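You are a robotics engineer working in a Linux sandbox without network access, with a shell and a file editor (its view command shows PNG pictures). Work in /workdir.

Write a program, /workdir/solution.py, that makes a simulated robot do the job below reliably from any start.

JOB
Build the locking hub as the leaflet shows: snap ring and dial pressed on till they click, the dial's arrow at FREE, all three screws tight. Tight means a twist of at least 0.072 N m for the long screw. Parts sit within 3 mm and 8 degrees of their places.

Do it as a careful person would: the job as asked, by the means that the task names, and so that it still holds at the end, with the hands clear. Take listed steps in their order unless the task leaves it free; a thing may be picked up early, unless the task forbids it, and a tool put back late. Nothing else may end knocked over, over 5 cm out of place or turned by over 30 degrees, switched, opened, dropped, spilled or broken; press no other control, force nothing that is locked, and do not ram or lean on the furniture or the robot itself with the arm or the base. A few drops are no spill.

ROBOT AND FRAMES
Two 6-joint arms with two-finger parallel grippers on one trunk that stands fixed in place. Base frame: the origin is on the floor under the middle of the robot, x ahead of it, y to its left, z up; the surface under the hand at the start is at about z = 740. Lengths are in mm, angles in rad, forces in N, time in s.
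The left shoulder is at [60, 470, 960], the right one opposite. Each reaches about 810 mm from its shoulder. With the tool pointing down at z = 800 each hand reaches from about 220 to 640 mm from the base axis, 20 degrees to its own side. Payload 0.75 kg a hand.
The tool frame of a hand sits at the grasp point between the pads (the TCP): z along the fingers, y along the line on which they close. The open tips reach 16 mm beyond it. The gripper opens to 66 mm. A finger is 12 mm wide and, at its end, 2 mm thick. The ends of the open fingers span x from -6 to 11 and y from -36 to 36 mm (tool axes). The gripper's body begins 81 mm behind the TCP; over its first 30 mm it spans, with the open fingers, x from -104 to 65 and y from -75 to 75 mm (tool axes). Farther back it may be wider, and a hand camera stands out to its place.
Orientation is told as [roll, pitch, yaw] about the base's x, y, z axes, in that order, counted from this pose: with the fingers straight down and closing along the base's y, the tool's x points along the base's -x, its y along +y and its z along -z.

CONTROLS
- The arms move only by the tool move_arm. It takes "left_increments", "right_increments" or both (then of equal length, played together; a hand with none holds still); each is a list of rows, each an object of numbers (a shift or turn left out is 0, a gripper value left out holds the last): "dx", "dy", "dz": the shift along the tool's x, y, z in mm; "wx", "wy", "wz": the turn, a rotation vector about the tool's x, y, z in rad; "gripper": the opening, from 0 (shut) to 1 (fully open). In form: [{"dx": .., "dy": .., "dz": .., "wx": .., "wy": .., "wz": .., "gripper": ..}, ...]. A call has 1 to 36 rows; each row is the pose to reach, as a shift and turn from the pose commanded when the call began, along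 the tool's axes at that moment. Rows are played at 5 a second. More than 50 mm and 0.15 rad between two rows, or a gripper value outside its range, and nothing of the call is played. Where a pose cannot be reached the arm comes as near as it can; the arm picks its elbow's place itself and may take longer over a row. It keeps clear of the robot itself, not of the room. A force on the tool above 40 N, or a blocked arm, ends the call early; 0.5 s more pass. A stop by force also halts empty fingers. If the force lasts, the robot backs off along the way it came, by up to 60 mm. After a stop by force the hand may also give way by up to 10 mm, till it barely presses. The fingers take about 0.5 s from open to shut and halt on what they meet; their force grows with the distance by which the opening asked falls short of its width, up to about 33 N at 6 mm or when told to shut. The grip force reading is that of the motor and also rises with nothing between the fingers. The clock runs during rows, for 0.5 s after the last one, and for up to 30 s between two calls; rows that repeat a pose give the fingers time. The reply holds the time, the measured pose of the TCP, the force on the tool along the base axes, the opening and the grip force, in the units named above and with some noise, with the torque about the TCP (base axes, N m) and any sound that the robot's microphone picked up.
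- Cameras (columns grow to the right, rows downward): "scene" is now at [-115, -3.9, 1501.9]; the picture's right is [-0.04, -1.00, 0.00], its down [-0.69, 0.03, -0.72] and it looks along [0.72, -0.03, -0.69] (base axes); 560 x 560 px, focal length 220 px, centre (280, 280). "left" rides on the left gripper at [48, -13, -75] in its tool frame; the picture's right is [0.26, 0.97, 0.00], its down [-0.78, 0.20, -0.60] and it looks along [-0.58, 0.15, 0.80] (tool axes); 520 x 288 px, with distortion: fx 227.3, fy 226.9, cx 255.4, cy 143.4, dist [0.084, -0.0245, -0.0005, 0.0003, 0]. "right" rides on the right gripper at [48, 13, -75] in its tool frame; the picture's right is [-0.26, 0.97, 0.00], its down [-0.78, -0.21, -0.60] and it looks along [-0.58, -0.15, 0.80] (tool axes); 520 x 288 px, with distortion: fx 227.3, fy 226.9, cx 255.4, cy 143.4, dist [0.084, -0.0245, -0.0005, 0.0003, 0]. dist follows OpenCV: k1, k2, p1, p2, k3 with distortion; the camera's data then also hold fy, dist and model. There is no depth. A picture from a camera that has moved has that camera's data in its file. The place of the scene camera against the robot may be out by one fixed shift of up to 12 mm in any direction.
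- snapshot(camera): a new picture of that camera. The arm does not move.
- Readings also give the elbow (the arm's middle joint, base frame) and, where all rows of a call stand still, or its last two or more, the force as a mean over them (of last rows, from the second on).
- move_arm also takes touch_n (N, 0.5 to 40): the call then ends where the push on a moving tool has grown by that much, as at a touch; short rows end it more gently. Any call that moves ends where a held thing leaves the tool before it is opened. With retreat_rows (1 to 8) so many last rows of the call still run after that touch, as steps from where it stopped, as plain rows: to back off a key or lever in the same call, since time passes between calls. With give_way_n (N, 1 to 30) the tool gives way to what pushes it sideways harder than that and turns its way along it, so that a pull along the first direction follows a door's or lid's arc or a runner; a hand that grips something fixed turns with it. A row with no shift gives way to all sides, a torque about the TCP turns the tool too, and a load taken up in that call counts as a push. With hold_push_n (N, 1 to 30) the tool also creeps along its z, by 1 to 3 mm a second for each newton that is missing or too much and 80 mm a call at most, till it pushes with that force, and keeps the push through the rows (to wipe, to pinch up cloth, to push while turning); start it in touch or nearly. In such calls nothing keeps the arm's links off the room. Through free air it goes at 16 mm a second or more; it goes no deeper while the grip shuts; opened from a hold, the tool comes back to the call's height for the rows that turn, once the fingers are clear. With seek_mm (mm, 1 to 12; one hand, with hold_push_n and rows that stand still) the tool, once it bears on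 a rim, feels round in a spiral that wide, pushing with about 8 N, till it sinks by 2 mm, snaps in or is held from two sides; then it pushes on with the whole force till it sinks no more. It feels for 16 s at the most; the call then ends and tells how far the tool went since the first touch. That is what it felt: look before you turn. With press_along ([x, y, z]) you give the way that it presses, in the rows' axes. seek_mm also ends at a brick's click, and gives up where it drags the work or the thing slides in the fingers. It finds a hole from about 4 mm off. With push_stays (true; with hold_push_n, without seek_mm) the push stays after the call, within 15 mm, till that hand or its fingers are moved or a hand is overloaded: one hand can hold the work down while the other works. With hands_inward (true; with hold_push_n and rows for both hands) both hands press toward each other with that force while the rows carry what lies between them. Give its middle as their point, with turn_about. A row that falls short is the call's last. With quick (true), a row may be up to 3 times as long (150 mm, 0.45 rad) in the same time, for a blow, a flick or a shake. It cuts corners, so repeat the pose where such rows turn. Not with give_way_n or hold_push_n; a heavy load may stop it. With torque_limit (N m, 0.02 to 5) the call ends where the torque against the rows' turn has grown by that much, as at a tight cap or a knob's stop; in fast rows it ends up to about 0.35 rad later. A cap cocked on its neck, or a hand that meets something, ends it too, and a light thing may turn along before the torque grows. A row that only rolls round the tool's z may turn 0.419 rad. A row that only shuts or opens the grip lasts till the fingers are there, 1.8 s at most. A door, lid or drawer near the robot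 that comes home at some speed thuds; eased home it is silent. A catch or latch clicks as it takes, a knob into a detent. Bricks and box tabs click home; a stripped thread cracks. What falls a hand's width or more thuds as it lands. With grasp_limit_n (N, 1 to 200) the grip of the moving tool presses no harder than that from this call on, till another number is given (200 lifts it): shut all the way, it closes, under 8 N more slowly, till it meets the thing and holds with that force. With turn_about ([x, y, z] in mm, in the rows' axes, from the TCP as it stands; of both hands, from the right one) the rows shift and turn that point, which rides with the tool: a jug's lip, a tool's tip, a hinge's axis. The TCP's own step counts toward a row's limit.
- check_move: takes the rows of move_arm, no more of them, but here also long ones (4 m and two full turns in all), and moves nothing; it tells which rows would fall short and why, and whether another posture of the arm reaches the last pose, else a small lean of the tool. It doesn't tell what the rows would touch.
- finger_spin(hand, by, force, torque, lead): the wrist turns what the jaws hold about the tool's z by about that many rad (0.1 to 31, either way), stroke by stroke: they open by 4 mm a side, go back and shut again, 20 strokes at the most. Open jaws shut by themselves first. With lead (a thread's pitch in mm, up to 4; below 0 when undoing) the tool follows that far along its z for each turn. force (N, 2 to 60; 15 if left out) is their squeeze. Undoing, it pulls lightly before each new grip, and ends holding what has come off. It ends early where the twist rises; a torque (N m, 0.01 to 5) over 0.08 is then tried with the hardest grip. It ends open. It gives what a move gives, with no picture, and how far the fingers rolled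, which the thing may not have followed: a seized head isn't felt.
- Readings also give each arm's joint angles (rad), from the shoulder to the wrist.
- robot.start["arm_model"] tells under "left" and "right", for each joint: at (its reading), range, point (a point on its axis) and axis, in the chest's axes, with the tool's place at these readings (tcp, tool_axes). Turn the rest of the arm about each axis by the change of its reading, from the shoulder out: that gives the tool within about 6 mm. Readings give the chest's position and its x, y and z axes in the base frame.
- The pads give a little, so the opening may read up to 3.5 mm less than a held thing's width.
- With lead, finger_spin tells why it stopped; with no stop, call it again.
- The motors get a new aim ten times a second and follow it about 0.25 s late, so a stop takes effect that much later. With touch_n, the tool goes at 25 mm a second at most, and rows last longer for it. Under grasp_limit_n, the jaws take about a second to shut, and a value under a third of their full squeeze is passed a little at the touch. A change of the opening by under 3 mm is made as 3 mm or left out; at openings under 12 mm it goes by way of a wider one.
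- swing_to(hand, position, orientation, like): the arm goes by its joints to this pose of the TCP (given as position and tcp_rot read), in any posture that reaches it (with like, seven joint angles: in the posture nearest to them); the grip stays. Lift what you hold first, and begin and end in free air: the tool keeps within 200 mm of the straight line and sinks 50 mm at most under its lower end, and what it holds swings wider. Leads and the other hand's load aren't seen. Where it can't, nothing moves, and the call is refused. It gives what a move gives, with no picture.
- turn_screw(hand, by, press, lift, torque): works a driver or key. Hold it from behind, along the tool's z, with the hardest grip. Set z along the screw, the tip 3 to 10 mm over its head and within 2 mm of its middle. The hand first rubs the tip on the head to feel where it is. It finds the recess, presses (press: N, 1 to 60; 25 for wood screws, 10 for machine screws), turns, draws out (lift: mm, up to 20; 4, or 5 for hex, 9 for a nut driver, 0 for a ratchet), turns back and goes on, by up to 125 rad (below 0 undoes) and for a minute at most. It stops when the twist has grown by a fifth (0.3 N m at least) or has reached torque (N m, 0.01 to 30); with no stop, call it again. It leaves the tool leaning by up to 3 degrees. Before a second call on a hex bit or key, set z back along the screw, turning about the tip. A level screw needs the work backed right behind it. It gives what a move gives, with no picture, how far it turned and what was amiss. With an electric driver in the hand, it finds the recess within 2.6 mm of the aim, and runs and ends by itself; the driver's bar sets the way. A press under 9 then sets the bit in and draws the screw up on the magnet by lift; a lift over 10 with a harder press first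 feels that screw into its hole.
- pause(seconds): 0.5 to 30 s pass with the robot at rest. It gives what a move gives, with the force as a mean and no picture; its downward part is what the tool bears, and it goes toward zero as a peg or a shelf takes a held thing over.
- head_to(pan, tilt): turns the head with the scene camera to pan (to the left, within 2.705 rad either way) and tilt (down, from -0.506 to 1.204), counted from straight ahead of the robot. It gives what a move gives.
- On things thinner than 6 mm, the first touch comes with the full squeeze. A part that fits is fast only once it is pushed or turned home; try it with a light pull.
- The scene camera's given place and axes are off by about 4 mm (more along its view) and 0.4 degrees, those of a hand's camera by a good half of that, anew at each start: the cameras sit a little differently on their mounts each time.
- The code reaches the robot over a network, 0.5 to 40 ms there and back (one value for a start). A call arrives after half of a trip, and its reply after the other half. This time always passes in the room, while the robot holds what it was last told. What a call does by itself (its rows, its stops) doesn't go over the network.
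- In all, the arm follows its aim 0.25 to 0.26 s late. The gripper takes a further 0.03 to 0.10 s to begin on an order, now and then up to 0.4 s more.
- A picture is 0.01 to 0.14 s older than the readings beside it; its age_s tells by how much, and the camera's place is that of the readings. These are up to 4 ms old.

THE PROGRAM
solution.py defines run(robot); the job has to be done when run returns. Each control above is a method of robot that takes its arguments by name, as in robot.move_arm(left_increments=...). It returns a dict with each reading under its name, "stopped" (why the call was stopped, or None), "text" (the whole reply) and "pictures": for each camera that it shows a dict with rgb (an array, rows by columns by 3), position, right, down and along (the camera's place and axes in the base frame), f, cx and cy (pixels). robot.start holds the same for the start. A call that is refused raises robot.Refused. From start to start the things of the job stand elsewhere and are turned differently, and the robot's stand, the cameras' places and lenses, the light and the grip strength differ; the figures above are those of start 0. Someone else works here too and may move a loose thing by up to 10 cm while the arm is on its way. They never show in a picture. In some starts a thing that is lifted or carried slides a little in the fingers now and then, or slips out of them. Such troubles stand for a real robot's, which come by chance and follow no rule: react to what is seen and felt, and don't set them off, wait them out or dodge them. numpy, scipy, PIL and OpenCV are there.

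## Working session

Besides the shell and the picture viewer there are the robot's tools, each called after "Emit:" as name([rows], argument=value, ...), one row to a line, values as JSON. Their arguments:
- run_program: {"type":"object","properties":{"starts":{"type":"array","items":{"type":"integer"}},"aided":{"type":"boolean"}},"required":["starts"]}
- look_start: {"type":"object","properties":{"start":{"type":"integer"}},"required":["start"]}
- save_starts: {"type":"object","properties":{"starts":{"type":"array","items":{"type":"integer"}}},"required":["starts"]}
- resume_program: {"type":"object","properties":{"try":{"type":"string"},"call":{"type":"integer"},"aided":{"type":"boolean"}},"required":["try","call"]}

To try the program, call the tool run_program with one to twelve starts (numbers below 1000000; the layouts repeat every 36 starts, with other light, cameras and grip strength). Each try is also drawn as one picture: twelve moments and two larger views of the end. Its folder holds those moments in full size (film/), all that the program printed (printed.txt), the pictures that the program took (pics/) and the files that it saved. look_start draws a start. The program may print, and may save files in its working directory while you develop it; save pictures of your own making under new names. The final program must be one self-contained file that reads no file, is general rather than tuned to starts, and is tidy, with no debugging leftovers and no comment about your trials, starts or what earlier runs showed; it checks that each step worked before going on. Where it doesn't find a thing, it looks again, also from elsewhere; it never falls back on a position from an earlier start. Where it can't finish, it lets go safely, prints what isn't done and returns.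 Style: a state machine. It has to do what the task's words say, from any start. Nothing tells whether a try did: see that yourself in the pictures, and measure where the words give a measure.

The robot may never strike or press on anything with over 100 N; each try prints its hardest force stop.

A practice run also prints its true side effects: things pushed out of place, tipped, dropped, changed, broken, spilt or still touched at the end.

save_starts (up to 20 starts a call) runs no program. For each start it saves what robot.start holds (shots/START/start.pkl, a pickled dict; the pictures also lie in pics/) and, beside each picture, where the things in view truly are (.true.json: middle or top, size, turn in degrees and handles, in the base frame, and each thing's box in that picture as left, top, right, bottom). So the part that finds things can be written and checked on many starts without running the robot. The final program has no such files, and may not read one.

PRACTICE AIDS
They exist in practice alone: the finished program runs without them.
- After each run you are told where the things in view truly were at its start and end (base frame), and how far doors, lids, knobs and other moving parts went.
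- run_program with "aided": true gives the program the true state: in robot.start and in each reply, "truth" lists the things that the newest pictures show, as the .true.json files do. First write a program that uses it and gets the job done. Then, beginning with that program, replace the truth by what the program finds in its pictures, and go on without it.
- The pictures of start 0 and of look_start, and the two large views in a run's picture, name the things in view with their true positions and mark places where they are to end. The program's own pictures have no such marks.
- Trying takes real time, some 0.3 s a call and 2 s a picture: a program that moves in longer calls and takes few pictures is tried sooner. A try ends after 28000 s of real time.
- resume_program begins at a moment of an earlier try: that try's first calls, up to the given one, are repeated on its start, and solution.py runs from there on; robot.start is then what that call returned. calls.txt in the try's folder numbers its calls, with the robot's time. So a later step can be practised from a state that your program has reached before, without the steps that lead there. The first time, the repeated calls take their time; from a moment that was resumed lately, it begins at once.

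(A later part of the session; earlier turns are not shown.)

```bash
cd /workdir; cat tmp/o1.txt tmp/o2.txt | grep -v "^  t\|long screw\|screwdriver"; grep -v "calibrated\|  hub \|push \|poke \|approach\|stroke" runs/051_start1/dbg.txt | cut -c1-200 | head -120
```

```text
048_start1 fixtures
    dowel pin 0.93 err [-1. -0.  0.] tilt 89/90 leads [196, 191, 15]
    drive gear 0.72 err [-2.  0.  1.] tilt 25/24 yaw -2 leads []
    nylon cam 0.56 err [ 1. -3.  2.] tilt 0/0 leads [650]
049_start0 fixtures
    return spring 0.70 err [-2.  1.  3.] tilt 7/0 leads []
049_start2 fixtures
049_start5 fixtures
    dowel pin 0.82 err [-0.  1.  2.] tilt 89/90 leads [205]
    snap ring 0.57 err [-1.  0. -0.] tilt 0/0 leads []
049_start6 fixtures
    return spring 0.64 err [-3.  0. -2.] tilt 18/12 leads []
049_start8 fixtures
    bronze thrust washer 0.56 err [-1. -0.  0.] tilt 0/0 leads []
    drive gear 0.65 err [-0. -0. -1.] tilt 16/16 yaw -1 leads []
049_start10 fixtures
    drive gear 0.62 err [-5.  2.  3.] tilt 35/32 yaw -6 leads [12]
    snap ring 0.56 err [-0. -0.  1.] tilt 0/0 leads []
    return spring 0.82 err [-2.  2.  3.] tilt 21/20 leads []
049_start11 fixtures
    drive gear 0.68 err [-3. -0.  2.] tilt 14/15 yaw 0 leads []
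049_start13 fixtures
    drive gear 0.72 err [-3.  2.  2.] tilt 31/28 yaw -6 leads []
049_start14 fixtures
    drive gear 0.70 err [-1. -0.  2.] tilt 26/26 yaw -1 leads []
    return spring 0.82 err [-2. -0.  2.] tilt 28/29 leads []
049_start17 fixtures
    nylon cam 0.57 err [-1. -1.  1.] tilt 0/0 leads []
049_start18 fixtures
    bronze thrust washer 0.58 err [-1.  0.  1.] tilt 0/0 leads []
    return spring 0.78 err [-0.  1.  3.] tilt 11/11 leads []
    clutch ring 0.59 err [ 3.  1. -0.] tilt 0/0 yaw 2 leads []
    nylon cam 0.57 err [ 6. -2.  2.] tilt 0/0 leads [699]
    hub dial 0.57 err [ 5. -2.  0.] tilt 0/0 yaw 0 leads [484]
mount left 0.98
mount right 0.98
base pic 2 score 0.91 [446.96 121.63 769.03   0.04  -0.43  -2.8 ]
fixtures 0.93 0.77 [357.76 369.   740.15   1.21] [539.91 215.45 740.91  -4.19] [719.   161.   740.    -5.73]
 sought hub body 0.84 0 (array([348.,   5., 742.]), 0) TRUE 346 5 z740..774 yaw -79 tilt 0
 sought hub cover 0.89 0 (array([503., -15., 741.]), 0) TRUE 500 -16 z740..760 yaw 180 tilt 0
 sought clutch ring 0.64 0 (array([ 305., -130.,  742.]), 0) TRUE 303 -130 z740..754 yaw 160 tilt 0
 sought nylon cam 0.73 0 (array([ 375., -269.,  742.]), 0) TRUE 373 -269 z740..766 yaw 176 tilt 0
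 sought hub dial 0.78 0 (array([ 581., -114.,  737.]), 1) TRUE 577 -116 z740..765 yaw 167 tilt 0
 sought return spring 0.91 0 (array([487., 463., 742.]), 0) TRUE 487 460 z740..766 yaw 163 tilt 0
 sought bronze thrust washer 0.81 0 (array([321., 379., 765.]), 0) TRUE 320 378 z764..768 yaw 1 tilt 0
 sought drive gear 0.81 0 (array([278., 480., 748.]), 24) TRUE 278 482 z737..776 yaw 214 tilt 24
 sought stubby screwdriver 0.62 0 (array([ 663., -150.,  744.]), 0) 
 sought snap ring 0.79 0 (array([316., 309., 765.]), 0) TRUE 316 308 z764..770 yaw 1 tilt 0
 sought long screw 0.85 2 (array([541., 216., 752.]), 0) 
 sought long screw 0.84 1 (array([538., 175., 752.]), 0) 
 sought long screw 0.84 0 (array([544., 256., 751.]), 0) 
 sought dowel pin 0.93 0 (array([436., 507., 740.]), 0) TRUE 436 504 z740..766 yaw 201 tilt 0
 sought dowel pin 0.92 1 (array([434., 243., 745.]), 90) TRUE 433 255 z739..749 yaw -88 tilt 90
== c0 call 162 t 189 real 263
PLAN dowel pin left worth 2.30 at [436. 507. 740.] tilt 0.00 lean 0.00 heading 33 turn 0 None False t 189
  first pic 49 score 0.79 [ 0.1 -0.4 -2.7  0.1 -0.2 -0. ] TRUE 436 504 z740..766 yaw 201 tilt 0
  second pic 50 score [0.74 0.77] [-1.6  0.5  3.   0.  -0.2  0.8] [434.22 507.31 740.31]
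  miss [1.05 0.72 0.52]
  width 6.4 force 32.9
  hand pics [51] part [0.78] hub [] w 6.4 slid [-0.4 -0.4 -0.2 -0.9  1.5 -0. ]
== h0 call 177 t 208 real 284
  hand pics [53, 54] part [0.64 0.8 ] hub [0.78 0.74] w 6.4 slid [ 0.7 -0.1  0.5  0.9 -2.3 -0. ]
    off [ 0.2  1.9 12.   1.8 -2.5 -0. ] cams [ 0.2 -0.6 -0.3  0.1 -0.2  0.1] [ 0.3  0.1  0.1 -0.  -0.   0. ] TRUE 471 163 z781..808 yaw 199 tilt 2
  hand pics [55, 56] part [0.62 0.77] hub [0.75 0.73] w 6.4 slid [-1.6 -1.3  3.3 -0.7  0.4  0. ]
    off [-0.9 -1.3  0.  -0.4 -0.3  0. ] cams [-0.1  0.1 -0.1  0.1 -0.1 -0.1] [-0.  -0.1 -0.4 -0.  -0.  -0. ] TRUE 472 161 z766..792 yaw 199 tilt 0
== i0 call 199 t 237 real 323
  inspect pics [57, 58] part [0.64 0.92] hub [0.8  0.75] off [ 1.1  0.1  3.  -1.5  1.1  0. ] TRUE 472 162 z761..788 yaw 196 tilt 5
== n0 call 206 t 242 real 328
  JUDGE not seated [ 1.1  0.1  3.  -1.5  1.1  0. ]
  [218] STOPPED: stopped in row 2 (left hand): the force on the tool passed its limit at 42 N (the readings are from after the stop); the commanded pose is now the mea
  inspect pics [59, 60] part [0.74 0.96] hub [0.81 0.75] off [ 0.4 -0.4  0.2 -1.1  0.4  0. ] TRUE 472 161 z759..785 yaw 196 tilt 2
== n0 call 224 t 259 real 350
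== c1 call 224 t 259 real 350
PLAN dowel pin left worth 1.25 at [434. 243. 744.] tilt 1.57 lean 1.57 heading -88 turn 40 [283.78 -64.59] False t 259
  first pic 61 score 0.92 [0.9 0.5 0.2 0.1 0.  0. ] TRUE 433 255 z739..749 yaw -88 tilt 90
  second pic 62 score [0.92 0.7 ] [-0.2  0.1 -0.  -0.3 -0.  -0. ] [433.76 242.83 743.32]
  miss [ 0.64 -0.51 -0.23]
  width 6.4 force 33.4
  hand pics [63] part [0.71] hub [] w 6.4 slid [-2.8  0.2  0.3  0.7  3.5  0. ]
  hand pics [64] part [0.77] hub [] w 6.4 slid [-0.8  0.3  0.5  0.9  0.5  0. ]
PLAN dowel pin left worth 2.45 at [286. -68. 744.] tilt 1.57 lean 0.62 heading -48 turn 20 None False t 300
  first pic 65 score 0.88 [-2.3 -1.1 -1.6 -2.8  0.3  0. ] TRUE 276 -58 z739..749 yaw -46 tilt 90
TROUBLE Trouble the hand was stopped on its way in close_in setbacks 0.5 t 314
PLAN dowel pin left worth 2.45 at [288. -68. 744.] tilt 1.58 lean 0.63 heading -45 turn 40 None False t 320
  [266] TEXT: left hand would fall short: row 1 (row 1: the arm would meet the robot's body; short by 15.0 mm and 0.0 rad; another posture of the arm reaches the last pose)
  [267] TEXT: left hand would fall short: row 1 (row 1: the arm would meet the robot's body; short by 38.0 mm and 0.0 rad; another posture of the arm reaches the last pose)
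  [268] TEXT: left hand would fall short: row 1 (row 1: the arm would meet the robot's body; short by 15.0 mm and 0.0 rad; another posture of the arm reaches the last pose)
  [269] TEXT: left hand would fall short: row 1 (row 1: the arm would meet the robot's body; short by 15.0 mm and 0.0 rad; another posture of the arm reaches the last pose)
  [270] TEXT: left hand would fall short: row 1 (row 1: the arm would meet the robot's body; short by 38.0 mm and 0.0 rad; another posture of the arm reaches the last pose)
  [271] TEXT: left hand would fall short: row 1 (row 1: the arm would meet the robot's body; short by 15.0 mm and 0.0 rad; another posture of the arm reaches the last pose)
  [272] TEXT: left hand would fall short: row 1 (row 1: the arm would meet the robot's body; short by 15.0 mm and 0.0 rad; another posture of the arm reaches the last pose)
  [273] TEXT: left hand would fall short: row 1 (row 1: the arm would meet the robot's body; short by 13.0 mm and 0.0 rad; another posture of the arm reaches the last pose)
  [274] TEXT: left hand would fall short: row 1 (row 1: the arm would meet the robot's body; short by 15.0 mm and 0.0 rad; another posture of the arm reaches the last pose)
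  [275] TEXT: left hand would fall short: row 1 (row 1: the arm would meet the robot's body; short by 15.0 mm and 0.0 rad; another posture of the arm reaches the last pose)
  [276] TEXT: left hand would fall short: row 1 (row 1: the arm would meet the robot's body; short by 38.0 mm and 0.0 rad; another posture of the arm reaches the last pose)
  [277] TEXT: left hand would fall short: row 1 (row 1: the arm would meet the robot's body; short by 15.0 mm and 0.0 rad; another posture of the arm reaches the last pose)
  [278] TEXT: left hand would fall short: row 1 (row 1: the arm would meet the robot's body; short by 15.0 mm and 0.0 rad; another posture of the arm reaches the last pose)
  [279] TEXT: left hand would fall short: row 1 (row 1: the arm would meet the robot's body; short by 38.0 mm and 0.0 rad; another posture of the arm reaches the last pose)
  [280] TEXT: left hand would fall short: row 1 (row 1: the arm would meet the robot's body; short by 15.0 mm and 0.0 rad; another posture of the arm reaches the last pose)
  [281] TEXT: left hand would fall short: row 1 (row 1: the arm would meet the robot's body; short by 15.0 mm and 0.0 rad; another posture of the arm reaches the last pose)
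  [282] TEXT: left hand would fall short: row 1 (row 1: the arm would meet the robot's body; short by 15.0 mm and 0.0 rad; another posture of the arm reaches the last pose)
  [283] TEXT: left hand would fall short: row 1 (row 1: the arm would meet the robot's body; short by 15.0 mm and 0.0 rad; another posture of the arm reaches the last pose)
  [284] TEXT: left hand would fall short: row 1 (row 1: the arm would meet the robot's body; short by 15.0 mm and 0.0 rad; another posture of the arm reaches the last pose)
  [285] TEXT: left hand would fall short: row 1 (row 1: the arm would meet the robot's body; short by 15.0 mm and 0.0 rad; another posture of the arm reaches the last pose)
  [286] TEXT: left hand would fall short: row 1 (row 1: the arm would meet the robot's body; short by 15.0 mm and 0.0 rad; another posture of the arm reaches the last pose)
  [287] TEXT: left hand would fall short: row 1 (row 1: the arm would meet the robot's body; short by 12.0 mm and 0.0 rad; another posture of the arm reaches the last pose)
  [288] TEXT: left hand would fall short: row 1 (row 1: the arm would meet the robot's body; short by 15.0 mm and 0.0 rad; another posture of the arm reaches the last pose)
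  [289] TEXT: left hand would fall short: row 1 (row 1: the arm would meet the robot's body; short by 15.0 mm and 0.0 rad; another posture of the arm reaches the last pose)
  [290] TEXT: left hand would fall short: row 1 (row 1: the arm would meet the robot's body; short by 12.0 mm and 0.0 rad; another posture of the arm reaches the last pose)
  [291] TEXT: left hand would fall short: row 1 (row 1: the arm would meet the robot's body; short by 15.0 mm and 0.0 rad; another posture of the arm reaches the last pose)
  [292] TEXT: left hand would fall short: row 1 (row 1: the arm would meet the robot's body; short by 38.0 mm and 0.0 rad; another posture of the arm reaches the last pose)
  [293] TEXT: left hand would fall short: row 1 (row 1: the arm would meet the robot's body; short by 15.0 mm and 0.0 rad; another posture of the arm reaches the last pose)
  [294] TEXT: left hand would fall short: row 1 (row 1: the arm would meet the robot's body; short by 15.0 mm and 0.0 rad; another posture of the arm reaches the last pose)
  [295] TEXT: left hand would fall short: row 1 (row 1: the arm would meet the robot's body; short by 15.0 mm and 0.0 rad; another posture of the arm reaches the last pose)
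  [296] TEXT: left hand would fall short: row 1 (row 1: the arm would meet the robot's body; short by 15.0 mm and 0.0 rad; another posture of the arm reaches the last pose)
  NO CHECKED WAY
TROUBLE Trouble the hand was stopped on its way in close_in setbacks 1.5 t 326
PLAN dowel pin left worth 2.46 at [288. -68. 744.] tilt 1.58 lean 0.63 heading -45 turn 30 None False t 332
TROUBLE Trouble the hand was stopped on its way in close_in setbacks 2.5 t 340
fixtures 0.91 0.77 [354.73 367.36 740.63   1.06] [538.28 216.49 741.32  -4.1 ] [716.   152.   740.    -5.73]
 expected dowel pin 0.98
 expected bronze thrust washer 0.75
 expected drive gear 0.86
 expected snap ring 0.78
 expected return spring 0.89
 expected hub body 0.84
 expected clutch ring 0.74
 expected nylon cam 0.70
 expected hub cover 0.86
 expected long screw 0.85
 expected long screw 0.83
 expected long screw 0.82
 expected hub dial 0.79
 expected stubby screwdriver 0.76
PLAN dowel pin left worth 2.45 at [285. -68. 744.] tilt 1.57 lean 0.69 heading -46 turn 30 None False t 425
  first pic 98 score 0.81 [-2.3 -0.4 -2.8 -1.3  0.3  0. ] TRUE 276 -58 z739..749 yaw -46 tilt 90
  [414] TEXT: left hand would fall short: row 18 (row 18: the arm would meet the robot's body; short by 11.0 mm and 0.0 rad; another posture of the arm reaches the last pose)
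TROUBLE Trouble the hand was stopped on its way in close_in setbacks 3.5 t 455
PLAN dowel pin left worth 2.52 at [287. -69. 744.] tilt 1.58 lean 0.63 heading -45 turn 50 None False t 461
  first pic 99 score 0.88 [-1.5 -0.9  1.6  2.7  0.2  0. ] TRUE 276 -58 z739..749 yaw -46 tilt 90
TROUBLE Trouble the hand was stopped on its way in close_in setbacks 4.5 t 474
PLAN dowel pin left worth 2.46 at [287. -67. 744.] tilt 1.58 lean 0.63 heading -47 turn 20 None False t 479
TROUBLE Trouble the hand was stopped on its way in close_in setbacks 5.5 t 483
PLAN dowel pin left worth 2.57 at [287. -67. 744.] tilt 1.58 lean 0.63 heading -47 turn 40 None False t 488
  first pic 100 score 0.89 [-0.6 -0.5 -0.7 -0.5  0.2  0. ] TRUE 276 -58 z739..749 yaw -46 tilt 90
  [448] TEXT: left hand would fall short: row 23 (row 23: the arm would meet the robot's body; short by 9.0 mm and 0.0 rad; no clear posture reaches the last pose from here; 
  [449] TEXT: left hand would fall short: row 28 (row 28: the arm would meet the robot's body; short by 8.0 mm and 0.0 rad; no clear posture reaches the last pose from here; 
  [450] TEXT: left hand would fall short: row 23 (row 23: the arm would meet the robot's body; short by 9.0 mm and 0.0 rad; no clear posture reaches the last pose from here; 
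  NO CHECKED WAY
TROUBLE Trouble the hand was stopped on its way in close_in setbacks 6.5 t 502
fixtures 0.95 0.80 [355.75 366.76 740.34   0.99] [537.82 216.46 744.23  -4.34] [722.   194.   740.    -5.73]
 expected dowel pin 0.97
 expected bronze thrust washer 0.89
 expected drive gear 0.81
```

```bash
cd /workdir; wc -l src/*.py; ls runs | tail -20
```

```text
   123 src/a_math.py
   109 src/b_kin.py
   215 src/c_arm.py
    84 src/d_camera.py
   284 src/d_fit.py
   149 src/e_shapes.py
   172 src/f_plan.py
   356 src/h_work.py
   262 src/i_survey.py
   573 src/k_job.py
  2327 total
047_start18
047_start2
047_start5
047_start6
047_start8
048_start1
049_start0
049_start10
049_start11
049_start13
049_start14
049_start17
049_start18
049_start2
049_start5
049_start6
049_start8
050_start0
051_start0
051_start1
```

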